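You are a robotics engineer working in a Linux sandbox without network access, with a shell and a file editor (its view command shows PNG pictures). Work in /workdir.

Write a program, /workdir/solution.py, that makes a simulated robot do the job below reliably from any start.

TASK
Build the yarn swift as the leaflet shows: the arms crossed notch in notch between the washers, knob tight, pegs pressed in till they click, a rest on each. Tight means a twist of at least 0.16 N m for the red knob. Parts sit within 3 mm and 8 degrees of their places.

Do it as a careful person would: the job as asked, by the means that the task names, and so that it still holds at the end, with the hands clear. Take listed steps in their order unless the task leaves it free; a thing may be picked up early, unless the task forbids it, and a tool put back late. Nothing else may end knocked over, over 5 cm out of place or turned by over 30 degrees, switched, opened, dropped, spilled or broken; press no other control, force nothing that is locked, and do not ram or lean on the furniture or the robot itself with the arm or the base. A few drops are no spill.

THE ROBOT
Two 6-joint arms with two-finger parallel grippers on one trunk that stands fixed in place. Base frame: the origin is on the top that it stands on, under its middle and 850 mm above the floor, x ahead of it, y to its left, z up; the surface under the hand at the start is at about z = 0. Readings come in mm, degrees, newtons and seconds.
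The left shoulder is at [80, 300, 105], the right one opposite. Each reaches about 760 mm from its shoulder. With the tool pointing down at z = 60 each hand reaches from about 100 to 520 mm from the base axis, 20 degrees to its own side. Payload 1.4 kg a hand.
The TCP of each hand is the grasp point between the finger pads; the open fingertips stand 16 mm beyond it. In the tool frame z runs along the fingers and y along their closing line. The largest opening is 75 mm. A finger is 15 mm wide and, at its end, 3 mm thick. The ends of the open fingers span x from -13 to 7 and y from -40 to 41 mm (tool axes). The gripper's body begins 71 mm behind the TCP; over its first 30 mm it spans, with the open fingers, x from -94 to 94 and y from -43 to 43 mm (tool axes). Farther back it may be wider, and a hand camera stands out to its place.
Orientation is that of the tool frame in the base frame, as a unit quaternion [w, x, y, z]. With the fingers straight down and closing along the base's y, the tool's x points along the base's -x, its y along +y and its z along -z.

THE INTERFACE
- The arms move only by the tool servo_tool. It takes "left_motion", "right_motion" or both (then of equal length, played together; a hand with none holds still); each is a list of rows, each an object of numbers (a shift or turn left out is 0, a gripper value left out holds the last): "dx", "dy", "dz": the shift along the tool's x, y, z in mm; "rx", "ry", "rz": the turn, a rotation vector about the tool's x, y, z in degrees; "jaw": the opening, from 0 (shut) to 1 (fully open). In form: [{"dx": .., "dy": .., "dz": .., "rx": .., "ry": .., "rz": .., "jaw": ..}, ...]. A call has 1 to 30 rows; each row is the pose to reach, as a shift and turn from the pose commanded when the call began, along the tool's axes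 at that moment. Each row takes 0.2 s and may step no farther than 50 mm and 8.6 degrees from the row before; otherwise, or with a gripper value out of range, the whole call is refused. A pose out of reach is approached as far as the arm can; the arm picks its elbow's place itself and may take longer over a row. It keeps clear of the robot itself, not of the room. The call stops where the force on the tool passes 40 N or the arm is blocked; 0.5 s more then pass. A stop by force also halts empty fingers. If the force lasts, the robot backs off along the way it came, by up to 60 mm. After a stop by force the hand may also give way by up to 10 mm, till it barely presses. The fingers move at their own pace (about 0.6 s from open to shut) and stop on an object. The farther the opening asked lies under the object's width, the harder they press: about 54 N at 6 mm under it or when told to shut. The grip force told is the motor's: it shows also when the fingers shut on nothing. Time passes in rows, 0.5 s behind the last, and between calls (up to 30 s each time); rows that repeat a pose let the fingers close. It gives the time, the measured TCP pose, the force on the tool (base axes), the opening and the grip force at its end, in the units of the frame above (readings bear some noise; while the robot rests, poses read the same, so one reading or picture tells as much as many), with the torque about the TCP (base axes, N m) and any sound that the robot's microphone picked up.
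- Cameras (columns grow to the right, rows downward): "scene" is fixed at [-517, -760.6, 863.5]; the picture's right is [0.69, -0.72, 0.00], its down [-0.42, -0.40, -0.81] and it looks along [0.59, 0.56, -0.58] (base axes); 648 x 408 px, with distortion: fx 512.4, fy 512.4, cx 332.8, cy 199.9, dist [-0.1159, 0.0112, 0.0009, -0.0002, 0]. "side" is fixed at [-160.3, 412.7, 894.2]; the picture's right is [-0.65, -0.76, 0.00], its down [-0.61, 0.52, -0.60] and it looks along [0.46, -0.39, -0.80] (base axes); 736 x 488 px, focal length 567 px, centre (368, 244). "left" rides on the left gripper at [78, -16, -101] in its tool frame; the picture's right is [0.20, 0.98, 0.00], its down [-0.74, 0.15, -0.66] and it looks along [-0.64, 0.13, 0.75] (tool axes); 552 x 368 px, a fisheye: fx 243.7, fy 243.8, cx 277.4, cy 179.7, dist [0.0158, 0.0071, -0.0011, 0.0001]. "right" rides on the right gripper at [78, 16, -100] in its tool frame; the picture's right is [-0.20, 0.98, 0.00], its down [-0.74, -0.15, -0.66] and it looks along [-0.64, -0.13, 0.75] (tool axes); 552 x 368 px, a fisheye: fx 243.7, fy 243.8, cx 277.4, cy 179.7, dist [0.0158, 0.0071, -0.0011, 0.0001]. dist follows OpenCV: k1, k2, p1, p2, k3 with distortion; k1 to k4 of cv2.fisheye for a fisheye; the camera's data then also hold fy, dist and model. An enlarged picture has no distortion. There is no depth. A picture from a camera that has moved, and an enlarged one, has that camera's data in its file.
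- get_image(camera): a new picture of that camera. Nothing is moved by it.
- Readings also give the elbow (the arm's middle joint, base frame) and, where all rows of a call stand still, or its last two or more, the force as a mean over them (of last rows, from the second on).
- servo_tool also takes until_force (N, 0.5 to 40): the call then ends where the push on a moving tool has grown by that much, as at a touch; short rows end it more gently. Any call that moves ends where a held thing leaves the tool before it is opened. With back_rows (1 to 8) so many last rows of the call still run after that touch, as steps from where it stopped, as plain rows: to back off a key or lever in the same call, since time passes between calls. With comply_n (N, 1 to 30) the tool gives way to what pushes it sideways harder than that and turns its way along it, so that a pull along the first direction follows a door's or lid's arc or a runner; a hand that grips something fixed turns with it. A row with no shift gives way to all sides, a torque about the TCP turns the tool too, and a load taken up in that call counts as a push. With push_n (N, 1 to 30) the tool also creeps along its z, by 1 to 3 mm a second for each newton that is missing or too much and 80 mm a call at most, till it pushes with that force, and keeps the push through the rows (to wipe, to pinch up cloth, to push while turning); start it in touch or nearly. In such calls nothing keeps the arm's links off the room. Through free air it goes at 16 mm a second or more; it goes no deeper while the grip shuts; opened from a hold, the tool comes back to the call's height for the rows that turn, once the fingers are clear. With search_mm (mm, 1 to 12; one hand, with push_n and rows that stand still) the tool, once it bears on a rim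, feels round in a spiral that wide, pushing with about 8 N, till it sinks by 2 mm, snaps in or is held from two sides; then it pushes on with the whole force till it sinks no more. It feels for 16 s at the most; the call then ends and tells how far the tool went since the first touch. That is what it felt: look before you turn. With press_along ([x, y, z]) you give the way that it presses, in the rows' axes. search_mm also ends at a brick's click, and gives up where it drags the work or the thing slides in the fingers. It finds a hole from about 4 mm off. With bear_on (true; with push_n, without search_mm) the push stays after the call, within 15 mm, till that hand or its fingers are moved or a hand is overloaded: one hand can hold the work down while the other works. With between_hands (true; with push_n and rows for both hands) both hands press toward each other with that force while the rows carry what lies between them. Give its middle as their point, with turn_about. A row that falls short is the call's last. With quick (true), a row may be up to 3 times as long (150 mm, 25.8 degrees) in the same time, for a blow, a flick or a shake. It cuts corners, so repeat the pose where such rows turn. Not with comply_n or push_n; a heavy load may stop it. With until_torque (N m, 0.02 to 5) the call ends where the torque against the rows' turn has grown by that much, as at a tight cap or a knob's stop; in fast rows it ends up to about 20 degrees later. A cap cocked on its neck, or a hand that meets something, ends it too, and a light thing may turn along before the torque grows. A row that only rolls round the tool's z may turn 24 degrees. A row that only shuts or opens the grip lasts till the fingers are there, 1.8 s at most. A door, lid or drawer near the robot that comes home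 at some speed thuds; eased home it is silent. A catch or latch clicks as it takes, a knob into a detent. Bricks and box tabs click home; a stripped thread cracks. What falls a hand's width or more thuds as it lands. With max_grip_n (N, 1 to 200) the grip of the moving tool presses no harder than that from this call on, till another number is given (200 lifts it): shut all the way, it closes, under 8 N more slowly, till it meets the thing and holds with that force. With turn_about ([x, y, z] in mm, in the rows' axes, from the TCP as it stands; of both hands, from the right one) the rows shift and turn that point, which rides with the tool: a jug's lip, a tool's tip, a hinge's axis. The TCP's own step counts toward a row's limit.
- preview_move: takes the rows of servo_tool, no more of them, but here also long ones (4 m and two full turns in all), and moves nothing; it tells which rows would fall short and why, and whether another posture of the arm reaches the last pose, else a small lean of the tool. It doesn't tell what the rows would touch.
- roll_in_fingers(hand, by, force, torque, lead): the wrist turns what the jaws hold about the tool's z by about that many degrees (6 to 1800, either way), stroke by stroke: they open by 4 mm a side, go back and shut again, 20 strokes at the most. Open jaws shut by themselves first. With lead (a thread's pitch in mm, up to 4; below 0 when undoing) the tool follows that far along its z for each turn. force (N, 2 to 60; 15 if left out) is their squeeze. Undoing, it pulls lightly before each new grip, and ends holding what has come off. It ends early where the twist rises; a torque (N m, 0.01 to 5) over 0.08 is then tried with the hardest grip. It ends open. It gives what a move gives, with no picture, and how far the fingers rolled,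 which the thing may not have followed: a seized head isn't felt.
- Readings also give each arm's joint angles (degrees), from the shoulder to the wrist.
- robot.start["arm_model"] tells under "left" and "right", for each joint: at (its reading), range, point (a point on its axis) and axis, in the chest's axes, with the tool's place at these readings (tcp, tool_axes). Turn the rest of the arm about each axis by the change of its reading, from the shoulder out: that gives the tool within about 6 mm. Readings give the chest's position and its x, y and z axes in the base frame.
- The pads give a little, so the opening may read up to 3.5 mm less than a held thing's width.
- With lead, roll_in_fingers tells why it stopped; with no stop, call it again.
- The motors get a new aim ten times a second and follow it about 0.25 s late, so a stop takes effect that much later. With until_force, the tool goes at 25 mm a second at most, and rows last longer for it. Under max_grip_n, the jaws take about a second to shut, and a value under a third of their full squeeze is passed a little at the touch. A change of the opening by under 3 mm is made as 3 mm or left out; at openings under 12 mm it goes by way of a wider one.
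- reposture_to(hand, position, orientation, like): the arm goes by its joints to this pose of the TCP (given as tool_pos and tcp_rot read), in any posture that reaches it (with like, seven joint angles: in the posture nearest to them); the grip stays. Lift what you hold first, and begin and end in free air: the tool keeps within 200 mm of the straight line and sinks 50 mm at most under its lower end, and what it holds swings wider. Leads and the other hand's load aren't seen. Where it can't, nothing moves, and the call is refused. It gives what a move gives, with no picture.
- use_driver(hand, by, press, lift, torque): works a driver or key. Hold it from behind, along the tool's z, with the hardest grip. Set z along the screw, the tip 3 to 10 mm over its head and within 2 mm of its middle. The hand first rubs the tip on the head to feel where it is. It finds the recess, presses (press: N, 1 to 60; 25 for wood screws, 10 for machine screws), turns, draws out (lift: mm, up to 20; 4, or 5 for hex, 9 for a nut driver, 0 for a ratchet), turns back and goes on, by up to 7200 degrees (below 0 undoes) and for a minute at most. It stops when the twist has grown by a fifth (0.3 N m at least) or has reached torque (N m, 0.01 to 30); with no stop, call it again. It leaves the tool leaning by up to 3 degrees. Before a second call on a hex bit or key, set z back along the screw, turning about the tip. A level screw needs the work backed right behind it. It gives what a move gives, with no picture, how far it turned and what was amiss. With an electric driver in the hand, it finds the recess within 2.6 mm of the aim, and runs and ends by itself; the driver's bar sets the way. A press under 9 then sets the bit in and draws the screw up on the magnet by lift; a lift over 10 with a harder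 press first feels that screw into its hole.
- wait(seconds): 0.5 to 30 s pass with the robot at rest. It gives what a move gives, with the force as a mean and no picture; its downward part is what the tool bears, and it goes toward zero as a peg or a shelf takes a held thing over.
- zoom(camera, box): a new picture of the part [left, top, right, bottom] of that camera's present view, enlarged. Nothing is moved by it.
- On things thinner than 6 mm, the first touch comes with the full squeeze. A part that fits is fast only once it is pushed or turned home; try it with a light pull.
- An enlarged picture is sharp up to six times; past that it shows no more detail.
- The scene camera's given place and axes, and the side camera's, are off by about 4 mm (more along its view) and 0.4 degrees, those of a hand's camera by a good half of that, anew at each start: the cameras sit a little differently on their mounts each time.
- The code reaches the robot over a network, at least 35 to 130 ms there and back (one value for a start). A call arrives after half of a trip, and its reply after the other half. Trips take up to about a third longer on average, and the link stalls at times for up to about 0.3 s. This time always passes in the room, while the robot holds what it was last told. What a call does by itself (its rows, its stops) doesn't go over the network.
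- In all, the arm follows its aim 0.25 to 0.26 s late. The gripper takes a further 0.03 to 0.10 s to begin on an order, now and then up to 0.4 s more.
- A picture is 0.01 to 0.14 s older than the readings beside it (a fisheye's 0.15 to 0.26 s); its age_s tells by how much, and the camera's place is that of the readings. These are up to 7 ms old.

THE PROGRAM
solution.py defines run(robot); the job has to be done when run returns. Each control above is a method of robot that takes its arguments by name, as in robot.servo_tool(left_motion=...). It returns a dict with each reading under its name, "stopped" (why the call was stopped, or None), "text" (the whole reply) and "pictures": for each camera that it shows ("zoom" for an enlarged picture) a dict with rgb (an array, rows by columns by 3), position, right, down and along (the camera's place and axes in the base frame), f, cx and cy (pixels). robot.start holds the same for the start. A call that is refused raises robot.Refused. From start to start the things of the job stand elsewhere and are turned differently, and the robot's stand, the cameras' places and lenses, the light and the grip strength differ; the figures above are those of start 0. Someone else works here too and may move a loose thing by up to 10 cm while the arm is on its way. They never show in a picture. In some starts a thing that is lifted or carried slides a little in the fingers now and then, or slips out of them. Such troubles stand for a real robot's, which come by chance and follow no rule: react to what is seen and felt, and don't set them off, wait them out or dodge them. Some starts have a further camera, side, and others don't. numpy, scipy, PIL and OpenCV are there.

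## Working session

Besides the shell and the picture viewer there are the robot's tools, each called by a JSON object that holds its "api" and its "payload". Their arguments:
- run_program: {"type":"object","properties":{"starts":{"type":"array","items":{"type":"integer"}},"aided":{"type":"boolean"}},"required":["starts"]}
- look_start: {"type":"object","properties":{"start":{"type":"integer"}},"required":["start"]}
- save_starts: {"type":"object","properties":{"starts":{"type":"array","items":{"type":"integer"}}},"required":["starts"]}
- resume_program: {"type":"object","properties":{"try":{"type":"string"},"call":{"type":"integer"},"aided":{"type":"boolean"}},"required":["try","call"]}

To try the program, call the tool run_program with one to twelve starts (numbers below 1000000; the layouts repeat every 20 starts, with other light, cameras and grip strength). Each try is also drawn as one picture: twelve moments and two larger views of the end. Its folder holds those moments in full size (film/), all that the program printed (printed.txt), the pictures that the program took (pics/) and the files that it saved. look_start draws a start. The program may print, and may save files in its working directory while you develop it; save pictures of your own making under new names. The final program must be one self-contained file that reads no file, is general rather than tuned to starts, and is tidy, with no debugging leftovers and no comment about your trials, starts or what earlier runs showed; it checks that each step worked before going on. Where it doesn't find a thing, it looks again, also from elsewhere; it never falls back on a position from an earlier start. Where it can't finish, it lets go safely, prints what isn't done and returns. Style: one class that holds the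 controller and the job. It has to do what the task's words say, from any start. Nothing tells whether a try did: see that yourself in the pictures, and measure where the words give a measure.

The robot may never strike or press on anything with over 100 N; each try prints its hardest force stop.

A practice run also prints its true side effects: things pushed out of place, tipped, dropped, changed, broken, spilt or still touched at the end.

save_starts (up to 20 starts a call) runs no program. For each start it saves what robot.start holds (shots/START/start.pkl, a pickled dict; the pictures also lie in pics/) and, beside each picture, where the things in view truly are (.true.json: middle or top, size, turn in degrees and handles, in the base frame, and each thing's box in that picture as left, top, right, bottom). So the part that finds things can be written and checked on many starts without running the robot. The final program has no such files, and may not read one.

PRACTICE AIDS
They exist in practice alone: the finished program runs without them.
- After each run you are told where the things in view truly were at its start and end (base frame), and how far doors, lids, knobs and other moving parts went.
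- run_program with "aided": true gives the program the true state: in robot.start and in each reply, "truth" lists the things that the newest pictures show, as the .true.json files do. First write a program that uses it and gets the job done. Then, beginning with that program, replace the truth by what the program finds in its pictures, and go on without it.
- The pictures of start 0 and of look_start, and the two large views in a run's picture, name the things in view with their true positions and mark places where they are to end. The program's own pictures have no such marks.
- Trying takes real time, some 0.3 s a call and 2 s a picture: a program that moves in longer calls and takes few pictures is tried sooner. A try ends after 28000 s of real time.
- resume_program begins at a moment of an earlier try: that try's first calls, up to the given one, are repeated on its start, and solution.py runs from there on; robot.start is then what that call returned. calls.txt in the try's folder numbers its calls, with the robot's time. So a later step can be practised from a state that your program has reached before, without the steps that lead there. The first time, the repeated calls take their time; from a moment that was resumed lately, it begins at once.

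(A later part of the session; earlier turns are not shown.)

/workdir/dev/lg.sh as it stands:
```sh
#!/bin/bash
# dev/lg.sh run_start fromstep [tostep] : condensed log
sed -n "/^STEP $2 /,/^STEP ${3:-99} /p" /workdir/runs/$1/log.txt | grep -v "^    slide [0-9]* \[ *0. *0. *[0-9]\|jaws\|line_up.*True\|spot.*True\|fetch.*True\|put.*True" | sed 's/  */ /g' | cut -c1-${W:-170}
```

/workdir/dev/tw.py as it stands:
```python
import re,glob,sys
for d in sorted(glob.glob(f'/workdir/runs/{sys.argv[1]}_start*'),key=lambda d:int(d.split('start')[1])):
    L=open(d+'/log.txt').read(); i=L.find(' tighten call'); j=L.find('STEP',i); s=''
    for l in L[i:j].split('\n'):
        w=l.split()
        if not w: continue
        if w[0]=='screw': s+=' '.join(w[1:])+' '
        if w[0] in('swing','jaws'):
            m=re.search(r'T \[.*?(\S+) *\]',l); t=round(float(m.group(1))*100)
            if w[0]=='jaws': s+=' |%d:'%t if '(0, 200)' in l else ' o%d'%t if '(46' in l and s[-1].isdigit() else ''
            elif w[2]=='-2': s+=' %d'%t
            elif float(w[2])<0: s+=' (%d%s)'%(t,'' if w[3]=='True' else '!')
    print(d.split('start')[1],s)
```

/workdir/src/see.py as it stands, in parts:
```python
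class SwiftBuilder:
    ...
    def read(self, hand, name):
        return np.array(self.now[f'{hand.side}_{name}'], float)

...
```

{"api": "run_program", "payload": {"starts": [60,63,66,68,69,70,71,72,73,75], "aided": true}}

```text
start 60: the program ran to its end; ended at 1223 s after 620 calls; force stops 0; side effects: none; picture: runs/033_start60/film.png
truly, at the start (base frame, mm): swift base middle [285.0, -20.0, 50.0], turned 0.0 degrees; dark swift arm middle [320.0, 285.0, 17.0], turned -90.0 degrees; nylon washer middle [251.0, 373.0, 13.0], turned -90.0 degrees; yarn rest middle [265.0, -226.0, 16.0], turned -90.0 degrees; yarn rest middle [265.0, -290.0, 16.0], turned -90.0 degrees; pale swift arm middle [395.0, 285.0, 17.0], turned -90.0 degrees; nylon washer middle [254.0, 288.0, 13.0], turned -18.0 degrees; yarn rest middle [265.0, -354.0, 16.0], turned -90.0 degrees; yarn rest middle [258.0, -409.0, 16.0], turned -15.0 degrees; swift peg middle [345.0, -226.0, 67.0], turned -90.0 degrees; swift peg middle [345.0, -290.0, 67.0], turned -90.0 degrees; swift peg middle [345.0, -354.0, 67.0], turned -90.0 degrees; swift peg middle [345.0, -418.0, 67.0], turned -90.0 degrees; red knob middle [235.0, 195.0, 20.0], turned -90.0 degrees; peg board middle [305.0, -322.0, 14.0], turned -90.0 degrees; arm board middle [305.0, 285.0, 4.0], turned -90.0 degrees
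truly, at the end (base frame, mm): swift base middle [329.0, -45.0, 50.0], turned 1.0 degrees; dark swift arm middle [329.0, -46.0, 68.0], turned -105.0 degrees; nylon washer middle [329.0, -45.0, 82.0], turned 166.0 degrees; yarn rest middle [438.0, -75.0, 84.0], turned 14.0 degrees; yarn rest middle [359.0, 63.0, 85.0], turned 31.0 degrees; pale swift arm middle [329.0, -45.0, 68.0], turned -15.0 degrees; nylon washer middle [328.0, -45.0, 55.0], turned 136.0 degrees; yarn rest middle [299.0, -154.0, 85.0], turned 62.0 degrees; yarn rest middle [221.0, -16.0, 86.0], turned 90.0 degrees; swift peg middle [221.0, -16.0, 116.0], turned -128.0 degrees; swift peg middle [299.0, -154.0, 116.0], turned -15.0 degrees; swift peg middle [358.0, 63.0, 116.0], turned -172.0 degrees; swift peg middle [438.0, -75.0, 115.0], turned 106.0 degrees; red knob middle [329.0, -45.0, 98.0], turned -137.0 degrees; arm board middle [305.0, 285.0, 4.0], turned -90.0 degrees; peg board middle [305.0, -322.0, 14.0], turned -90.0 degrees
truly, parts that move: parcel scale tare button slides from 0 (shut) to 2 (open) mm: -0 at the start, -0 to -0 on the way, -0 at the end; eyelet press ram slides from 0 (shut) to 22 (open) mm: -0 at the start, -0 to -0 on the way, -0 at the end; label printer power switch turns from -7 (shut) to 7 (open) degrees: -7 at the start, -7 to -7 on the way, -7 at the end; eyelet press lever turns from 0 (shut) to 50 (open) degrees: -0 at the start, -0 to -0 on the way, -0 at the end
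calls 620 steps 15 real 3190

start 63: the program ran to its end; ended at 1093 s after 552 calls; force stops 0; side effects: none; picture: runs/033_start63/film.png
truly, at the start (base frame, mm): swift base middle [280.0, -25.0, 50.0], turned -2.0 degrees; dark swift arm middle [320.0, 285.0, 17.0], turned -90.0 degrees; nylon washer middle [235.0, 360.0, 13.0], turned 119.0 degrees; yarn rest middle [268.0, -224.0, 16.0], turned -93.0 degrees; yarn rest middle [264.0, -288.0, 16.0], turned -93.0 degrees; pale swift arm middle [395.0, 285.0, 17.0], turned -90.0 degrees; nylon washer middle [235.0, 285.0, 13.0], turned -90.0 degrees; yarn rest middle [261.0, -352.0, 16.0], turned -93.0 degrees; yarn rest middle [257.0, -416.0, 16.0], turned -93.0 degrees; swift peg middle [348.0, -229.0, 67.0], turned -93.0 degrees; swift peg middle [344.0, -293.0, 67.0], turned -93.0 degrees; swift peg middle [340.0, -357.0, 67.0], turned -93.0 degrees; swift peg middle [337.0, -421.0, 67.0], turned -93.0 degrees; red knob middle [235.0, 195.0, 20.0], turned -90.0 degrees; peg board middle [302.0, -323.0, 14.0], turned -93.0 degrees; arm board middle [305.0, 285.0, 4.0], turned -90.0 degrees
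truly, at the end (base frame, mm): swift base middle [280.0, -25.0, 50.0], turned -2.0 degrees; dark swift arm middle [280.0, -26.0, 68.0], turned -70.0 degrees; nylon washer middle [280.0, -26.0, 82.0], turned 41.0 degrees; yarn rest middle [385.0, 15.0, 84.0], turned 62.0 degrees; yarn rest middle [241.0, 80.0, 85.0], turned 69.0 degrees; pale swift arm middle [281.0, -26.0, 68.0], turned 22.0 degrees; nylon washer middle [280.0, -25.0, 55.0], turned 51.0 degrees; yarn rest middle [319.0, -131.0, 85.0], turned 68.0 degrees; yarn rest middle [176.0, -67.0, 86.0], turned -40.0 degrees; swift peg middle [319.0, -131.0, 116.0], turned -2.0 degrees; swift peg middle [176.0, -67.0, 116.0], turned -67.0 degrees; swift peg middle [242.0, 80.0, 116.0], turned -162.0 degrees; swift peg middle [386.0, 16.0, 115.0], turned 134.0 degrees; red knob middle [280.0, -25.0, 98.0], turned -143.0 degrees; peg board middle [302.0, -322.0, 14.0], turned -93.0 degrees; arm board middle [305.0, 285.0, 4.0], turned -90.0 degrees
truly, parts that move: eyelet press ram slides from 0 (shut) to 22 (open) mm: -0 at the start, -0 to -0 on the way, -0 at the end; work table second drawer slides from 0 (shut) to 296 (open) mm: 0 at the start, 0 to 0 on the way, 0 at the end; parcel scale tare button slides from 0 (shut) to 2 (open) mm: -0 at the start, -0 to -0 on the way, -0 at the end; eyelet press lever turns from 0 (shut) to 50 (open) degrees: -0 at the start, -0 to -0 on the way, -0 at the end
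calls 552 steps 14 real 2866

start 66: the program ran to its end; ended at 1276 s after 616 calls; force stops 0; side effects: none; picture: runs/033_start66/film.png
truly, at the start (base frame, mm): swift base middle [285.0, -20.0, 50.0], turned 0.0 degrees; dark swift arm middle [321.0, 300.0, 17.0], turned -93.0 degrees; nylon washer middle [229.0, 340.0, 13.0], turned 113.0 degrees; yarn rest middle [265.0, -226.0, 16.0], turned -90.0 degrees; yarn rest middle [281.0, -296.0, 16.0], turned -177.0 degrees; pale swift arm middle [395.0, 285.0, 17.0], turned -90.0 degrees; nylon washer middle [235.0, 285.0, 13.0], turned -90.0 degrees; yarn rest middle [265.0, -354.0, 16.0], turned -90.0 degrees; yarn rest middle [265.0, -418.0, 16.0], turned -90.0 degrees; swift peg middle [345.0, -226.0, 67.0], turned -90.0 degrees; swift peg middle [345.0, -290.0, 67.0], turned -90.0 degrees; swift peg middle [345.0, -354.0, 67.0], turned -90.0 degrees; swift peg middle [345.0, -418.0, 67.0], turned -90.0 degrees; red knob middle [235.0, 195.0, 20.0], turned -90.0 degrees; peg board middle [305.0, -322.0, 14.0], turned -90.0 degrees; arm board middle [305.0, 285.0, 4.0], turned -90.0 degrees
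truly, at the end (base frame, mm): swift base middle [339.0, -17.0, 50.0], turned 9.0 degrees; dark swift arm middle [339.0, -17.0, 68.0], turned 60.0 degrees; nylon washer middle [339.0, -17.0, 82.0], turned -12.0 degrees; yarn rest middle [437.0, -72.0, 85.0], turned 66.0 degrees; yarn rest middle [396.0, 80.0, 85.0], turned 23.0 degrees; pale swift arm middle [339.0, -17.0, 68.0], turned -29.0 degrees; nylon washer middle [339.0, -17.0, 55.0], turned 142.0 degrees; yarn rest middle [241.0, 37.0, 85.0], turned -69.0 degrees; yarn rest middle [284.0, -114.0, 85.0], turned -4.0 degrees; swift peg middle [242.0, 38.0, 116.0], turned -141.0 degrees; swift peg middle [283.0, -114.0, 116.0], turned -32.0 degrees; swift peg middle [395.0, 80.0, 116.0], turned 162.0 degrees; swift peg middle [438.0, -72.0, 116.0], turned 96.0 degrees; red knob middle [339.0, -17.0, 98.0], turned -114.0 degrees; arm board middle [305.0, 285.0, 4.0], turned -90.0 degrees; peg board middle [305.0, -322.0, 14.0], turned -90.0 degrees
truly, parts that move: eyelet press ram slides from 0 (shut) to 22 (open) mm: -0 at the start, -0 to -0 on the way, -0 at the end; parcel scale tare button slides from 0 (shut) to 2 (open) mm: -0 at the start, -0 to -0 on the way, -0 at the end
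calls 616 steps 14 real 3264

start 68: the program ran to its end; ended at 1100 s after 560 calls; force stops 0; side effects: none; picture: runs/033_start68/film.png
truly, at the start (base frame, mm): swift base middle [276.0, -35.0, 50.0], turned -3.0 degrees; dark swift arm middle [320.0, 285.0, 17.0], turned -90.0 degrees; nylon washer middle [235.0, 375.0, 13.0], turned -90.0 degrees; yarn rest middle [265.0, -226.0, 16.0], turned -90.0 degrees; yarn rest middle [265.0, -290.0, 16.0], turned -90.0 degrees; pale swift arm middle [395.0, 285.0, 17.0], turned -90.0 degrees; nylon washer middle [250.0, 274.0, 13.0], turned -161.0 degrees; yarn rest middle [265.0, -354.0, 16.0], turned -90.0 degrees; yarn rest middle [265.0, -418.0, 16.0], turned -90.0 degrees; swift peg middle [345.0, -226.0, 67.0], turned -90.0 degrees; swift peg middle [345.0, -290.0, 67.0], turned -90.0 degrees; swift peg middle [345.0, -354.0, 67.0], turned -90.0 degrees; swift peg middle [345.0, -418.0, 67.0], turned -90.0 degrees; red knob middle [235.0, 195.0, 20.0], turned -90.0 degrees; peg board middle [305.0, -322.0, 14.0], turned -90.0 degrees; arm board middle [305.0, 285.0, 4.0], turned -90.0 degrees
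truly, at the end (base frame, mm): swift base middle [276.0, -34.0, 50.0], turned -3.0 degrees; dark swift arm middle [277.0, -34.0, 68.0], turned -57.0 degrees; nylon washer middle [277.0, -35.0, 81.0], turned -158.0 degrees; yarn rest middle [370.0, 29.0, 84.0], turned 74.0 degrees; yarn rest middle [215.0, 60.0, 85.0], turned 80.0 degrees; pale swift arm middle [277.0, -34.0, 68.0], turned 34.0 degrees; nylon washer middle [276.0, -34.0, 55.0], turned -16.0 degrees; yarn rest middle [338.0, -128.0, 85.0], turned 75.0 degrees; yarn rest middle [184.0, -97.0, 86.0], turned -30.0 degrees; swift peg middle [184.0, -97.0, 116.0], turned -76.0 degrees; swift peg middle [338.0, -128.0, 116.0], turned 29.0 degrees; swift peg middle [215.0, 60.0, 116.0], turned -127.0 degrees; swift peg middle [371.0, 29.0, 115.0], turned 149.0 degrees; red knob middle [276.0, -34.0, 98.0], turned -161.0 degrees; peg board middle [305.0, -322.0, 14.0], turned -90.0 degrees; arm board middle [305.0, 285.0, 4.0], turned -90.0 degrees
truly, parts that move: label printer power switch turns from -7 (shut) to 7 (open) degrees: -7 at the start, -7 to -7 on the way, -7 at the end; eyelet press ram slides from 0 (shut) to 22 (open) mm: -0 at the start, -0 to -0 on the way, -0 at the end; work table second drawer slides from 0 (shut) to 296 (open) mm: 0 at the start, 0 to 0 on the way, 0 at the end; parcel scale tare button slides from 0 (shut) to 2 (open) mm: -0 at the start, -0 to -0 on the way, -0 at the end; eyelet press lever turns from 0 (shut) to 50 (open) degrees: -0 at the start, -0 to -0 on the way, -0 at the end
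calls 560 steps 14 real 2946

start 69: the program ran to its end; ended at 1177 s after 587 calls; force stops 0; side effects: none; picture: runs/033_start69/film.png
truly, at the start (base frame, mm): swift base middle [285.0, -20.0, 50.0], turned 0.0 degrees; dark swift arm middle [320.0, 285.0, 17.0], turned -90.0 degrees; nylon washer middle [235.0, 375.0, 13.0], turned -90.0 degrees; yarn rest middle [249.0, -231.0, 16.0], turned -88.0 degrees; yarn rest middle [251.0, -295.0, 16.0], turned -88.0 degrees; pale swift arm middle [395.0, 285.0, 17.0], turned -90.0 degrees; nylon washer middle [235.0, 285.0, 13.0], turned -90.0 degrees; yarn rest middle [254.0, -358.0, 16.0], turned -88.0 degrees; yarn rest middle [256.0, -422.0, 16.0], turned -88.0 degrees; swift peg middle [329.0, -227.0, 67.0], turned -88.0 degrees; swift peg middle [331.0, -291.0, 67.0], turned -88.0 degrees; swift peg middle [334.0, -355.0, 67.0], turned -88.0 degrees; swift peg middle [336.0, -419.0, 67.0], turned -88.0 degrees; red knob middle [235.0, 195.0, 20.0], turned -90.0 degrees; arm board middle [305.0, 285.0, 4.0], turned -90.0 degrees; peg board middle [292.0, -325.0, 14.0], turned -88.0 degrees
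truly, at the end (base frame, mm): swift base middle [285.0, -20.0, 50.0], turned 0.0 degrees; dark swift arm middle [285.0, -20.0, 68.0], turned -110.0 degrees; nylon washer middle [285.0, -20.0, 81.0], turned 148.0 degrees; yarn rest middle [389.0, -60.0, 86.0], turned 11.0 degrees; yarn rest middle [323.0, 86.0, 85.0], turned 113.0 degrees; pale swift arm middle [285.0, -20.0, 68.0], turned -21.0 degrees; nylon washer middle [285.0, -20.0, 55.0], turned 153.0 degrees; yarn rest middle [180.0, 21.0, 84.0], turned -75.0 degrees; yarn rest middle [246.0, -125.0, 85.0], turned 21.0 degrees; swift peg middle [180.0, 22.0, 115.0], turned -131.0 degrees; swift peg middle [246.0, -125.0, 116.0], turned -40.0 degrees; swift peg middle [323.0, 86.0, 116.0], turned 160.0 degrees; swift peg middle [389.0, -61.0, 116.0], turned 98.0 degrees; red knob middle [285.0, -20.0, 98.0], turned -158.0 degrees; arm board middle [305.0, 285.0, 4.0], turned -90.0 degrees; peg board middle [293.0, -325.0, 14.0], turned -88.0 degrees
truly, parts that move: eyelet press ram slides from 0 (shut) to 22 (open) mm: -0 at the start, -0 to -0 on the way, -0 at the end; work table second drawer slides from 0 (shut) to 296 (open) mm: 0 at the start, 0 to 0 on the way, 0 at the end; parcel scale tare button slides from 0 (shut) to 2 (open) mm: -0 at the start, -0 to -0 on the way, -0 at the end; eyelet press lever turns from 0 (shut) to 50 (open) degrees: -0 at the start, -0 to -0 on the way, -0 at the end
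calls 587 steps 14 real 3118

start 70: the program ran to its end; ended at 1172 s after 578 calls; force stops 0; side effects: none; picture: runs/033_start70/film.png
truly, at the start (base frame, mm): swift base middle [270.0, -30.0, 50.0], turned 7.0 degrees; dark swift arm middle [320.0, 285.0, 17.0], turned -90.0 degrees; nylon washer middle [251.0, 347.0, 13.0], turned -2.0 degrees; yarn rest middle [265.0, -226.0, 16.0], turned -90.0 degrees; yarn rest middle [265.0, -290.0, 16.0], turned -90.0 degrees; pale swift arm middle [395.0, 285.0, 17.0], turned -90.0 degrees; nylon washer middle [235.0, 285.0, 13.0], turned -90.0 degrees; yarn rest middle [265.0, -354.0, 16.0], turned -90.0 degrees; yarn rest middle [265.0, -418.0, 16.0], turned -90.0 degrees; swift peg middle [345.0, -226.0, 67.0], turned -90.0 degrees; swift peg middle [345.0, -290.0, 67.0], turned -90.0 degrees; swift peg middle [345.0, -354.0, 67.0], turned -90.0 degrees; swift peg middle [345.0, -418.0, 67.0], turned -90.0 degrees; red knob middle [235.0, 195.0, 20.0], turned -90.0 degrees; peg board middle [305.0, -322.0, 14.0], turned -90.0 degrees; arm board middle [305.0, 285.0, 4.0], turned -90.0 degrees
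truly, at the end (base frame, mm): swift base middle [270.0, -30.0, 50.0], turned 7.0 degrees; dark swift arm middle [271.0, -30.0, 68.0], turned -65.0 degrees; nylon washer middle [270.0, -30.0, 82.0], turned -76.0 degrees; yarn rest middle [372.0, 20.0, 85.0], turned 67.0 degrees; yarn rest middle [222.0, 71.0, 85.0], turned 72.0 degrees; pale swift arm middle [270.0, -30.0, 68.0], turned 26.0 degrees; nylon washer middle [270.0, -30.0, 55.0], turned 48.0 degrees; yarn rest middle [319.0, -132.0, 85.0], turned 76.0 degrees; yarn rest middle [169.0, -80.0, 85.0], turned -34.0 degrees; swift peg middle [319.0, -132.0, 116.0], turned 11.0 degrees; swift peg middle [169.0, -80.0, 116.0], turned -65.0 degrees; swift peg middle [372.0, 20.0, 116.0], turned 124.0 degrees; swift peg middle [222.0, 71.0, 116.0], turned -133.0 degrees; red knob middle [270.0, -30.0, 98.0], turned -149.0 degrees; arm board middle [305.0, 285.0, 4.0], turned -90.0 degrees; peg board middle [305.0, -322.0, 14.0], turned -90.0 degrees
truly, parts that move: label printer power switch turns from -7 (shut) to 7 (open) degrees: -7 at the start, -7 to -7 on the way, -7 at the end; eyelet press ram slides from 0 (shut) to 22 (open) mm: -0 at the start, -0 to -0 on the way, -0 at the end; work table second drawer slides from 0 (shut) to 296 (open) mm: 0 at the start, 0 to 0 on the way, 0 at the end; eyelet press lever turns from 0 (shut) to 50 (open) degrees: -0 at the start, -0 to -0 on the way, -0 at the end
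calls 578 steps 14 real 3148

start 71: the program ran to its end; ended at 1228 s after 601 calls; force stops 0; side effects: none; picture: runs/033_start71/film.png
truly, at the start (base frame, mm): swift base middle [279.0, -22.0, 50.0], turned -3.0 degrees; dark swift arm middle [320.0, 285.0, 17.0], turned -90.0 degrees; nylon washer middle [252.0, 370.0, 13.0], turned -22.0 degrees; yarn rest middle [257.0, -234.0, 16.0], turned -87.0 degrees; yarn rest middle [261.0, -298.0, 16.0], turned -87.0 degrees; pale swift arm middle [395.0, 285.0, 17.0], turned -90.0 degrees; nylon washer middle [235.0, 285.0, 13.0], turned -90.0 degrees; yarn rest middle [264.0, -362.0, 16.0], turned -87.0 degrees; yarn rest middle [268.0, -426.0, 16.0], turned -87.0 degrees; swift peg middle [337.0, -230.0, 67.0], turned -87.0 degrees; swift peg middle [341.0, -294.0, 67.0], turned -87.0 degrees; swift peg middle [344.0, -358.0, 67.0], turned -87.0 degrees; swift peg middle [348.0, -422.0, 67.0], turned -87.0 degrees; red knob middle [235.0, 195.0, 20.0], turned -90.0 degrees; arm board middle [305.0, 285.0, 4.0], turned -90.0 degrees; peg board middle [303.0, -328.0, 14.0], turned -87.0 degrees
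truly, at the end (base frame, mm): swift base middle [279.0, -22.0, 50.0], turned -3.0 degrees; dark swift arm middle [279.0, -22.0, 68.0], turned -14.0 degrees; nylon washer middle [279.0, -22.0, 82.0], turned -27.0 degrees; yarn rest middle [310.0, 87.0, 84.0], turned 113.0 degrees; yarn rest middle [387.0, -50.0, 85.0], turned -159.0 degrees; pale swift arm middle [279.0, -22.0, 68.0], turned 74.0 degrees; nylon washer middle [279.0, -22.0, 55.0], turned -161.0 degrees; yarn rest middle [170.0, 6.0, 85.0], turned -41.0 degrees; yarn rest middle [249.0, -129.0, 86.0], turned 13.0 degrees; swift peg middle [310.0, 87.0, 115.0], turned 144.0 degrees; swift peg middle [388.0, -50.0, 116.0], turned 80.0 degrees; swift peg middle [170.0, 6.0, 116.0], turned -82.0 degrees; swift peg middle [249.0, -130.0, 117.0], turned 14.0 degrees; red knob middle [279.0, -22.0, 98.0], turned 78.0 degrees; peg board middle [303.0, -328.0, 14.0], turned -87.0 degrees; arm board middle [305.0, 285.0, 4.0], turned -90.0 degrees
truly, parts that move: eyelet press ram slides from 0 (shut) to 22 (open) mm: -0 at the start, -0 to -0 on the way, -0 at the end; work table second drawer slides from 0 (shut) to 296 (open) mm: 0 at the start, 0 to 0 on the way, 0 at the end; eyelet press lever turns from 0 (shut) to 50 (open) degrees: -0 at the start, -0 to -0 on the way, -0 at the end
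calls 601 steps 14 real 3328

start 72: the program ran to its end; ended at 1212 s after 593 calls; force stops 0; side effects: none; picture: runs/033_start72/film.png
truly, at the start (base frame, mm): swift base middle [273.0, -29.0, 50.0], turned 0.0 degrees; dark swift arm middle [320.0, 285.0, 17.0], turned -90.0 degrees; nylon washer middle [239.0, 366.0, 13.0], turned 127.0 degrees; yarn rest middle [265.0, -226.0, 16.0], turned -90.0 degrees; yarn rest middle [265.0, -290.0, 16.0], turned -90.0 degrees; pale swift arm middle [395.0, 285.0, 17.0], turned -90.0 degrees; nylon washer middle [235.0, 285.0, 13.0], turned -90.0 degrees; yarn rest middle [265.0, -354.0, 16.0], turned -90.0 degrees; yarn rest middle [265.0, -418.0, 16.0], turned -90.0 degrees; swift peg middle [345.0, -226.0, 67.0], turned -90.0 degrees; swift peg middle [345.0, -290.0, 67.0], turned -90.0 degrees; swift peg middle [345.0, -354.0, 67.0], turned -90.0 degrees; swift peg middle [345.0, -418.0, 67.0], turned -90.0 degrees; red knob middle [248.0, 198.0, 20.0], turned -116.0 degrees; peg board middle [305.0, -322.0, 14.0], turned -90.0 degrees; arm board middle [305.0, 285.0, 4.0], turned -90.0 degrees
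truly, at the end (base frame, mm): swift base middle [204.0, -69.0, 50.0], turned -8.0 degrees; dark swift arm middle [204.0, -69.0, 68.0], turned 121.0 degrees; nylon washer middle [204.0, -69.0, 82.0], turned -102.0 degrees; yarn rest middle [108.0, -128.0, 84.0], turned -131.0 degrees; yarn rest middle [146.0, 27.0, 85.0], turned 52.0 degrees; pale swift arm middle [204.0, -69.0, 68.0], turned -149.0 degrees; nylon washer middle [204.0, -68.0, 55.0], turned -115.0 degrees; yarn rest middle [263.0, -165.0, 85.0], turned -23.0 degrees; yarn rest middle [300.0, -11.0, 86.0], turned -29.0 degrees; swift peg middle [108.0, -128.0, 115.0], turned -72.0 degrees; swift peg middle [146.0, 27.0, 116.0], turned -159.0 degrees; swift peg middle [263.0, -165.0, 117.0], turned 35.0 degrees; swift peg middle [300.0, -11.0, 116.0], turned 147.0 degrees; red knob middle [204.0, -69.0, 98.0], turned 173.0 degrees; arm board middle [305.0, 285.0, 4.0], turned -90.0 degrees; peg board middle [305.0, -322.0, 14.0], turned -90.0 degrees
truly, parts that move: eyelet press ram slides from 0 (shut) to 22 (open) mm: -0 at the start, -0 to -0 on the way, -0 at the end; work table second drawer slides from 0 (shut) to 296 (open) mm: 0 at the start, 0 to 0 on the way, 0 at the end; eyelet press lever turns from 0 (shut) to 50 (open) degrees: -0 at the start, -0 to -0 on the way, -0 at the end
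calls 593 steps 14 real 3183

start 73: the program ran to its end; ended at 1249 s after 623 calls; force stops 0; side effects: none; picture: runs/033_start73/film.png
truly, at the start (base frame, mm): swift base middle [285.0, -20.0, 50.0], turned 0.0 degrees; dark swift arm middle [320.0, 285.0, 17.0], turned -90.0 degrees; nylon washer middle [244.0, 334.0, 13.0], turned 96.0 degrees; yarn rest middle [265.0, -226.0, 16.0], turned -90.0 degrees; yarn rest middle [265.0, -290.0, 16.0], turned -90.0 degrees; pale swift arm middle [395.0, 285.0, 17.0], turned -90.0 degrees; nylon washer middle [235.0, 285.0, 13.0], turned -90.0 degrees; yarn rest middle [265.0, -354.0, 16.0], turned -90.0 degrees; yarn rest middle [265.0, -418.0, 16.0], turned -90.0 degrees; swift peg middle [345.0, -226.0, 67.0], turned -90.0 degrees; swift peg middle [345.0, -290.0, 67.0], turned -90.0 degrees; swift peg middle [345.0, -354.0, 67.0], turned -90.0 degrees; swift peg middle [345.0, -418.0, 67.0], turned -90.0 degrees; red knob middle [235.0, 195.0, 20.0], turned -90.0 degrees; peg board middle [305.0, -322.0, 14.0], turned -90.0 degrees; arm board middle [305.0, 285.0, 4.0], turned -90.0 degrees
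truly, at the end (base frame, mm): swift base middle [232.0, -89.0, 50.0], turned -1.0 degrees; dark swift arm middle [232.0, -89.0, 68.0], turned 131.0 degrees; nylon washer middle [232.0, -89.0, 81.0], turned -130.0 degrees; yarn rest middle [158.0, -4.0, 85.0], turned -21.0 degrees; yarn rest middle [146.0, -161.0, 84.0], turned -117.0 degrees; pale swift arm middle [232.0, -89.0, 68.0], turned -140.0 degrees; nylon washer middle [232.0, -89.0, 55.0], turned -35.0 degrees; yarn rest middle [305.0, -174.0, 85.0], turned 0.0 degrees; yarn rest middle [318.0, -17.0, 86.0], turned -9.0 degrees; swift peg middle [146.0, -161.0, 116.0], turned -76.0 degrees; swift peg middle [318.0, -17.0, 117.0], turned 134.0 degrees; swift peg middle [159.0, -4.0, 116.0], turned -134.0 degrees; swift peg middle [305.0, -174.0, 116.0], turned 45.0 degrees; red knob middle [232.0, -89.0, 98.0], turned -152.0 degrees; arm board middle [305.0, 285.0, 4.0], turned -90.0 degrees; peg board middle [305.0, -322.0, 14.0], turned -90.0 degrees
truly, parts that move: eyelet press ram slides from 0 (shut) to 22 (open) mm: -0 at the start, -0 to -0 on the way, -0 at the end; work table second drawer slides from 0 (shut) to 296 (open) mm: 0 at the start, 0 to 0 on the way, 0 at the end; parcel scale tare button slides from 0 (shut) to 2 (open) mm: -0 at the start, -0 to -0 on the way, -0 at the end; eyelet press lever turns from 0 (shut) to 50 (open) degrees: -0 at the start, -0 to -0 on the way, -0 at the end
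calls 623 steps 14 real 3373

start 75: the program ran to its end; ended at 1243 s after 602 calls; force stops 0; side effects: none; picture: runs/033_start75/film.png
truly, at the start (base frame, mm): swift base middle [283.0, -34.0, 50.0], turned 1.0 degrees; dark swift arm middle [320.0, 285.0, 17.0], turned -90.0 degrees; nylon washer middle [231.0, 332.0, 13.0], turned -5.0 degrees; yarn rest middle [262.0, -226.0, 16.0], turned -89.0 degrees; yarn rest middle [263.0, -290.0, 16.0], turned -89.0 degrees; pale swift arm middle [395.0, 285.0, 17.0], turned -90.0 degrees; nylon washer middle [235.0, 285.0, 13.0], turned -90.0 degrees; yarn rest middle [264.0, -354.0, 16.0], turned -89.0 degrees; yarn rest middle [265.0, -418.0, 16.0], turned -89.0 degrees; swift peg middle [342.0, -225.0, 67.0], turned -89.0 degrees; swift peg middle [343.0, -289.0, 67.0], turned -89.0 degrees; swift peg middle [344.0, -353.0, 67.0], turned -89.0 degrees; swift peg middle [345.0, -417.0, 67.0], turned -89.0 degrees; red knob middle [235.0, 195.0, 20.0], turned -90.0 degrees; peg board middle [304.0, -322.0, 14.0], turned -89.0 degrees; arm board middle [305.0, 285.0, 4.0], turned -90.0 degrees
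truly, at the end (base frame, mm): swift base middle [235.0, -62.0, 50.0], turned 0.0 degrees; dark swift arm middle [235.0, -62.0, 68.0], turned -148.0 degrees; nylon washer middle [234.0, -62.0, 81.0], turned -154.0 degrees; yarn rest middle [295.0, -157.0, 84.0], turned -22.0 degrees; yarn rest middle [140.0, -122.0, 85.0], turned 162.0 degrees; pale swift arm middle [235.0, -62.0, 68.0], turned -57.0 degrees; nylon washer middle [234.0, -62.0, 55.0], turned 55.0 degrees; yarn rest middle [330.0, -2.0, 85.0], turned 76.0 degrees; yarn rest middle [174.0, 32.0, 85.0], turned 47.0 degrees; swift peg middle [296.0, -158.0, 115.0], turned 20.0 degrees; swift peg middle [140.0, -122.0, 116.0], turned -71.0 degrees; swift peg middle [330.0, -2.0, 116.0], turned 127.0 degrees; swift peg middle [174.0, 32.0, 116.0], turned -130.0 degrees; red knob middle [235.0, -62.0, 98.0], turned -144.0 degrees; arm board middle [305.0, 285.0, 4.0], turned -90.0 degrees; peg board middle [304.0, -322.0, 14.0], turned -89.0 degrees
truly, parts that move: label printer power switch turns from -7 (shut) to 7 (open) degrees: -7 at the start, -7 to -7 on the way, -7 at the end; eyelet press ram slides from 0 (shut) to 22 (open) mm: -0 at the start, -0 to -0 on the way, -0 at the end; parcel scale tare button slides from 0 (shut) to 2 (open) mm: -0 at the start, -0 to -0 on the way, -0 at the end; work table second drawer slides from 0 (shut) to 296 (open) mm: 0 at the start, 0 to 0 on the way, 0 at the end; eyelet press lever turns from 0 (shut) to 50 (open) degrees: -0 at the start, -0 to -0 on the way, -0 at the end
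calls 602 steps 14 real 3157
```

```bash
cd /workdir
mkdir -p dev/bak033 && cp src/*.py dev/bak033/ && python3 dev/sum.py 033 | sed 's/ [0-9]*s |/|/g; s/ tw .*//' ; grep -H DRAG runs/033*/log.txt | sed 's/runs.//; s/.log.txt://'; python3 dev/tw.py 033
```

```text
start60 |0was wig|1dar|2pal|3was|4kno|5tig|6peg T-45 IN8.0 @10|7peg T60 T30 IN11.1 @16|8peg T90 IN10.0 @13|9peg T90 IN9.5 @13|10res|11res|12res T90 line_up521F line_up528F line_up532F line_up536F line_up542F line_up546F put546F put|13res|14res T60 REMAINING [] t 1222.7
start63 |0was wig|1dar wig|2pal wig wig|3was|4kno|5tig|6peg IN2.4 @16|7peg T60 IN10.0 @16|8peg T90 IN6.5 @16|9peg T90 IN8.5 @16|10res|11res|12res T90|13res T90 REMAINING [] t 1093.0
start66 |0was spot29F fin wig|1dar wig wig|2pal wig|3was|4kno|5tig !261:None None ["row 1 (row 1: the arm can't  !268:None None ["row 1 (row 1: the arm can't |6peg T-30 IN7.5 @13|7peg T75 IN9.2 @16|8peg T90 IN6.2 @16|9peg T90 IN11.3 @16|10res|11res T-75|12res T-60|13res T-60 T-60 REMAINING [] t 1275.9
start68 |0was wig|1dar wig wig|2pal|3was wig wig|4kno|5tig spot261F|6peg IN2.3 @16|7peg T60 out-7.0 insert321F IN7.8 @16|8peg T90 IN6.3 @13|9peg T90 IN7.4 @16|10res|11res|12res T90|13res T90 REMAINING [] t 1100.2
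start69 |0was wig wig|1dar wig|2pal wig wig|3was wig|4kno|5tig|6peg IN5.2 @13|7peg T60 IN6.9 @16|8peg T90 IN5.6 @16|9peg T90 IN8.2 @16|10res|11res T-75|12res T-90|13res T-90 REMAINING [] t 1177.2
start70 |0was wig wig|1dar wig|2pal wig|3was|4kno|5tig fin|6peg IN6.0 @10|7peg T60 out-5.8 insert330F out-12.5 insert343F IN6.3 @16|8peg T90 IN9.6 @13|9peg T90 IN9.3 @16|10res|11res|12res T90|13res T90 REMAINING [] t 1172.2
start71 |0was|1dar wig|2pal wig wig wig insert109F wig wig wig|3was|4kno|5tig fin|6peg IN6.0 @16|7peg T75 IN7.3 @16|8peg T90 IN4.3 @16|9peg T90 fin T90 IN7.8 @16|10res|11res|12res T-90|13res T-90 REMAINING [] t 1228.1
start72 |0was wig|1dar|2pal wig wig wig|3was|4kno|5tig fin|6peg T30 out-16.2 insert309F IN9.1 @13|7peg T30 T15 out-5.8 insert367F out-13.3 insert381F IN7.9 @16|8peg T90 IN7.7 @10|9peg T90 IN9.1 @13|10res|11res|12res|13res REMAINING [] t 1211.5
start73 |0was wig|1dar|2pal wig wig wig insert125F wig wig wig|3was|4kno|5tig|6peg T45 IN11.8 @16|7peg T-30 IN5.8 @16|8peg T90 T30 IN5.5 @16|9peg T90 T15 out-11.5 insert475F IN9.6 @13|10res fin|11res|12res|13res REMAINING [] t 1249.2
start75 |0was wig|1dar wig wig|2pal wig wig wig insert131F wig wig|3was|4kno|5tig fin|6peg T-30 T-15 IN8.0 @16|7peg T90 IN7.2 @16|8peg T90 IN8.2 @16|9peg T90 T15 IN9.9 @16|10res line_up477F|11res|12res|13res T90 REMAINING [] t 1242.9
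033_start60DRAG [277.7 -18.3  -0. ] [350.2 -57.4  -0. ]
033_start66DRAG [277.6 -17.2   0. ] [373.3  -5.8   0. ]
033_start72DRAG [271.6 -27.4   0. ] [189.  -68.3   0. ]
033_start73DRAG [270.4 -24.6  -0. ] [ 213.8 -101.9   -0. ]
033_start75DRAG [272.5 -30.9   0. ] [208.8 -62.3   0. ]
60 right (10, 100, 100)  |-3: 6 7 7 o-3 (8) (5) (2) (7) (7) (7) (8) (10) (8) (9) (-10!) |-11: 22 28 30 30 33 35 o2
63 right (10, 100, 100)  |-10: 7 8 7 o-1 (8) (10) (7) (7) (4) (8) (8) (9) (7) (9) (-1!) |-10: 42 62 o4
66 right (10, 90, 90)  |-7: 6 9 4 o-9 (6) (7) (8) (9) (7) (14) (8) (12) (11) (10) (7) (8) (32!) |-1: 31 29 35 35 o1
68 right (10, 100, 100)  |-4: 10 3 8 o-6 (10) (10) (10) (9) (13) (11) (7) (10) (10) (12) (2!) |-8: 32 38 35 o5
69 right (10, 100, 100)  |-1: 6 8 5 o-5 (6) (6) (7) (7) (7) (8) (7) (7) (8) (6) (33!) |-4: 40 57 o7
70 right (10, 100, 100)  |-6: 6 7 6 o-4 (6) (3) (8) (4) (5) (4) (4) (3) (8) (11) (3!) |-12: 30 52 o4
71 right (10, 100, 100)  |-10: 9 12 12 o3 (9) (10) (9) (6) (9) (9) (9) (5) (7) (8) (7) (22!) |-10: 30 30 37 38 o9
72 right (0, 100, 100)  |-3: 8 10 9 o-6 (4) (7) (11) (8) (10) (10) (6) (11) (9) (9) (32!) |-8: 28 35 36 o3
73 right (0, 100, 100)  |-6: 13 8 9 o2 (12) (8) (9) (11) (9) (8) (10) (8) (9) (7) (28!) |-12: 32 30 34 35 o4
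75 right (0, 100, 100)  |-4: 6 3 7 o-3 (7) (7) (6) (6) (6) (5) (9) (6) (7) (6) (27!) |-3: 31 35 35 o4
```

```bash
cd /workdir && python3 - <<'P'
import re,glob,numpy as np
np.set_printoptions(precision=1,suppress=True,linewidth=180)
R={}
for f in sorted(glob.glob('runs/033_start*/log.txt')):
    for k,ok,v,m in re.findall(r'looks_down (\w+) (\w+) \[(.*?)\] (\S+)',open(f).read()):
        v=np.array(v.split(),float); R.setdefault(k,[]).append((np.hypot(*v[:2]),v[2],float(m)*10,ok=='True'))
for k,v in R.items():
    v=np.array(v); print(k,len(v),'ok',v[:,3].sum(),'lat max',v[:,0].max().round(1),'z',np.sort(v[:,1]),'match min',v[:,2].min())
P
```

```text
was 20 ok 20.0 lat max 3.8 z [-0.8 -0.2 -0.   0.2  0.2  0.2  0.3  0.3  0.4  0.6  0.7  0.8  0.9  1.1  1.2  1.3  1.3  1.5  1.5  1.7] match min 9.399999999999999
dar 10 ok 10.0 lat max 1.1 z [0.5 0.6 0.6 0.9 0.9 1.  1.  1.  2.1 2.9] match min 8.4
pal 10 ok 10.0 lat max 2.4 z [0.3 0.5 0.6 0.7 0.8 1.1 1.3 1.3 1.6 1.7] match min 7.9
kno 10 ok 10.0 lat max 1.6 z [-0.7 -0.7 -0.7 -0.5 -0.5 -0.4 -0.4 -0.3 -0.3 -0.1] match min 8.9
```

```bash
cd /workdir; W=150 dev/lg.sh 033_start60 12 13 | sed 's/T \[[^]]*\]//' | sed -n '8,36p'; echo; grep -n "! 261" -B3 -A14 runs/033_start66/log.txt | sed 's/  */ /g' | cut -c1-190
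```

```text
 turn_cross 508 True 90
 plan rest 5.5 right [ 263.6 -356.3 7.9] 22
 travel 510 right [ 262.4 -352.6 72.2] yaw -72 lean 22 True err [-0.7 -0.5 0.1]
 track 511 F 10 res84/238 res92/263[-6.1,-2.3,0.1]
 settle 512 off 1.0 trim [-0.1 -0.6 0.2 -0.2 -0.4 -0.2]
 track 513 Z 4 res95/243[-6.3,-1.4,0.2]
 slide 514 [ 0. 0. -21.4] short 0.6 lat [-1.4 -0. ] F [0.3 1.6 2.7]  w 56.0 0.0
 travel 518 right [ 225.7 -109.9 199. ] yaw 23 lean 23 True err [-2.2 -0.5 -0.1]
 track 519 F 10 ^dar83/173y16.9(16) bas72/356[-6.4,3.3,0.5] *res83/195[-3.0,0.6,-0.3] ^peg39/205
 settle 520 off 1.3 trim [-0.1 -0.6 0.2 -0.2 -0.4 -0.2]
 track 521 Z 4 ^pal87/231y-71.7(-73) ^dar21/146y18.3(16) ^was71/80 ^kno96/119 bas70/367[-3.5,1.7,0.4] *res93/195[-1.3,-0.6,0.3] ^res94/198 ^res29/68 ^
 line_up 521 False 
 travel 522 right [ 229. -113.6 198.5] yaw 23 lean 24 True err [-1.2 -0.8 0.5]
 track 523 F 10 ^dar76/175y16.8(16) bas71/357[-5.6,0.5,0.5] *res86/193[-1.4,-0.2,0.0] ^peg53/202
 settle 525 off 0.6 trim [ 0.2 -0.2 -0.1 -0.3 0.2 0.2]
 track 526 Z 4 ^pal84/234y-71.2(-73) ^dar29/143y20.7(16) ^was35/51 ^kno94/77 bas70/358[-3.7,1.5,0.5] *res93/195[-1.6,-1.0,0.1] ^res94/218 ^res37/67 ^p
 settle 527 off 0.4 trim [ 0.2 -0.2 -0.1 -0.3 0.2 0.2]
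 track 528 Z 4 ^pal85/211y-71.6(-73) ^dar19/212y18.4(16) ^was79/94 ^kno94/146 bas72/358[-3.9,1.2,0.4] *res93/195[-1.9,-1.0,1.1] ^res93/197 ^res12/56 ^
 line_up 528 False 
 travel 529 right [ 228.1 -113.8 198.3] yaw 23 lean 24 True err [ 0.5 1.9 -0.3]
 track 530 F 10 ^dar78/177y17.1(16) bas73/357[-5.1,1.7,0.6] *res85/194[-2.5,-0.6,-0.5] ^peg40/206
 settle 531 off 0.6 trim [ 0.2 -0.2 -0.1 -0.3 0.2 0.2]
 track 532 Z 4 ^pal89/220y-71.5(-73) ^dar19/147y18.6(16) ^was69/71 ^kno97/118 bas71/367[-3.9,0.7,0.5] *res93/195[-1.6,-1.3,0.3] ^res94/198 ^res19/71 ^
 line_up 532 False 
 travel 533 right [ 228.5 -114.5 198.5] yaw 23 lean 24 True err [0.2 0.8 0.3]
 track 534 F 10 ^dar78/176y16.9(16) bas71/357[-5.6,0.2,0.6] *res88/193[-1.4,-1.4,-0.6] ^peg65/200
 settle 535 off 0.4 trim [ 0.2 -0.2 -0.1 -0.3 0.2 0.2]
 track 536 Z 4 ^pal85/235y-71.4(-73) ^dar18/143y21.0(16) ^was41/34 ^kno94/88 bas67/359[-4.3,0.9,0.4] *res93/195[-2.0,-1.7,0.6] ^res92/211 ^res24/58 ^p
 line_up 536 False 

304- jaws 255 (46, 200) F [0.5 2.5 0.4] T [0.06 0. 0.05] w 46.0 0.0
305- jaws 258 (0, 25) F [ 0.6 -0.2 0.2] T [ 0. 0.03 -0.05] w 29.0 22.0
306- swing 260 -180 True [-4.9 1.7 3.1] yaw -42 F [4.3 6.5 3.9] T [-0.18 0.16 0.07] w 29.2 21.7
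307: ! 261 servo_tool None None ["row 1 (row 1: the arm can't take that pose from this posture; short by 0.0 mm and 3.0 degrees)"]
308- restart 262 None 
309- jaws 262 (46, 200) F [0.3 0.1 0.6] T [-0.02 0.01 0.01] w 46.0 0.0
310- jaws 265 (0, 25) F [-3.8 -3.6 0.3] T [-0.03 -0.02 -0.07] w 28.8 22.0
311- swing 267 -180 True [-4. 1.2 8.6] yaw -42 F [2. 3.7 2.8] T [-0.01 0.1 0.08] w 28.8 21.5
312- ! 268 servo_tool None None ["row 1 (row 1: the arm can't take that pose from this posture; short by 0.0 mm and 3.0 degrees)"]
313- restart 269 None 
314- jaws 269 (46, 200) F [-0.2 0.8 -0.5] T [0. 0.02 0. ] w 45.8 0.0
315- jaws 272 (0, 25) F [ 0.5 -1.5 -0.3] T [ 0.09 0.03 -0.08] w 29.0 22.5
316- ! 273 servo_tool stopped in row 3 (right hand): the torque grew by the amount asked; the commanded pose is now the measured one None []
317- restart 274 None 
318- swing 274 -180 False [ 0.3 -0.2 0. ] yaw 122 F [1.4 0.2 1.2] T [-0.04 0.02 0.32] w 29.0 21.7
319- jaws 275 (46, 200) F [1. 1.3 1.5] T [-0.02 -0.02 0.04] w 46.0 0.1
320- jaws 277 (0, 200) F [-2.6 -4.1 0.6] T [ 0.06 -0.05 -0.01] w 28.3 58.8
321- swing 278 -2 True [ 0.4 -0.2 3.6] yaw 135 F [-1.2 -3. 7.7] T [ 0.18 -0.12 0.31] w 28.3 58.1
```

```bash
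cd /workdir && W=140 dev/lg.sh 033_start71 9 10 | sed 's/T \[[^]]*\]//' | grep -v "track [0-9]* F 10.*bas.*zzz" | awk '/track/{n[$2]++; if(n[$2]>2) next} {print}' | head -24; echo; grep "spot 261" -B6 runs/033_start68/log.txt | sed 's/  */ /g' | cut -c1-150
```

```text
STEP 9 peg call 407 left 5 t 810.5
 travel 408 right [ 230. -300. 168.] yaw -0 lean 0 True err [ 9.1 -2.9 -2. ]
 travel 409 left [353. 50.6 187.2] yaw -90 lean 15 True err [ 1.9 -4.3 2.1]
 track 410 F 10 ^dar63/310y49.5(55) bas34/260[-0.3,-12.5,0.5] ^peg27/197
 track 410 F 45 bas52/317[-3.5,8.9,-0.0]
 turn_cross 410 True 90
 travel 411 left [333.5 82.3 188.6] yaw -129 lean 17 True err [-1.2 -1.6 -0.6]
 track 412 F 10 ^dar80/273y53.4(55) bas77/316[2.2,4.1,0.1] ^peg78/207
 restart 414 None 
 restart 417 None 
 restart 420 None 
 settle 420 off 11.6 trim [0. 0. 0. 0. 0. 0.]
 slide 421 [ 0. 0. -38.] short -5.2 lat [-0.4 -0.8] F [ 4.9 -4.3 2.6]  w 38.1 0.0
 swing 423 90 True [-0.9 1.6 -1.1] yaw -38 F [-0.4 3.3 -3. ]  w 19.2 0.2
 track 426 F 10 ^dar20/160y-37.2(-20) bas47/346[1.9,4.2,0.1] ^peg32/188
 track 426 F 45 bas49/343[1.9,4.2,0.1]
 find_cross 426
 turn_cross 426 True 90
 plan peg 1.3 right [ 338. -365.9 16.9] 15
 travel 427 left [230. 300. 168.] yaw -0 lean 0 True err [-2.6 -0.1 -1.8]
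 travel 428 right [ 337.2 -365.1 161.8] yaw -8 lean 15 True err [ 0.2 -2.6 0.8]
 track 429 F 10 res95/66 peg13/218[1.1,-135.5,-0.6]
 track 429 F 45 peg18/218[1.1,-135.5,-0.6]
 travel 430 right [ 338.6 -235. 161.6] yaw 17 lean 15 True err [-0.6 -1. -1.2]

 jaws 258 (46, 200) F [-2.1 -2.5 -2.1] T [-0.09 -0.03 0.05] w 45.6 0.0
 slide 259 [ 0. 0. 26.] short 3.2 lat [-0.4 -1.5] F [-3.2 -4.6 -3. ] T [ 0.01 -0.09 0.06] w 45.6 0.1
 travel 260 right [274.4 -29.9 155.9] yaw 52 lean 15 True err [ 1.4 -2.3 0.4]
 track 261 F 10 ^dar39/206y71.5(76) ^was53/64 ^kno91/196 ^pal35/329y-18.5(-15) bas33/121[-0.8,5.8,0.2]
 track 261 F 45 bas45/119[-0.8,5.8,0.2]
 track 261 F 6 ^dar41/207y71.5(76) ^was51/64 ^kno91/196 ^pal37/329y-18.5(-15) bas33/120[-0.8,5.8,0.2]
 spot 261 False 
```

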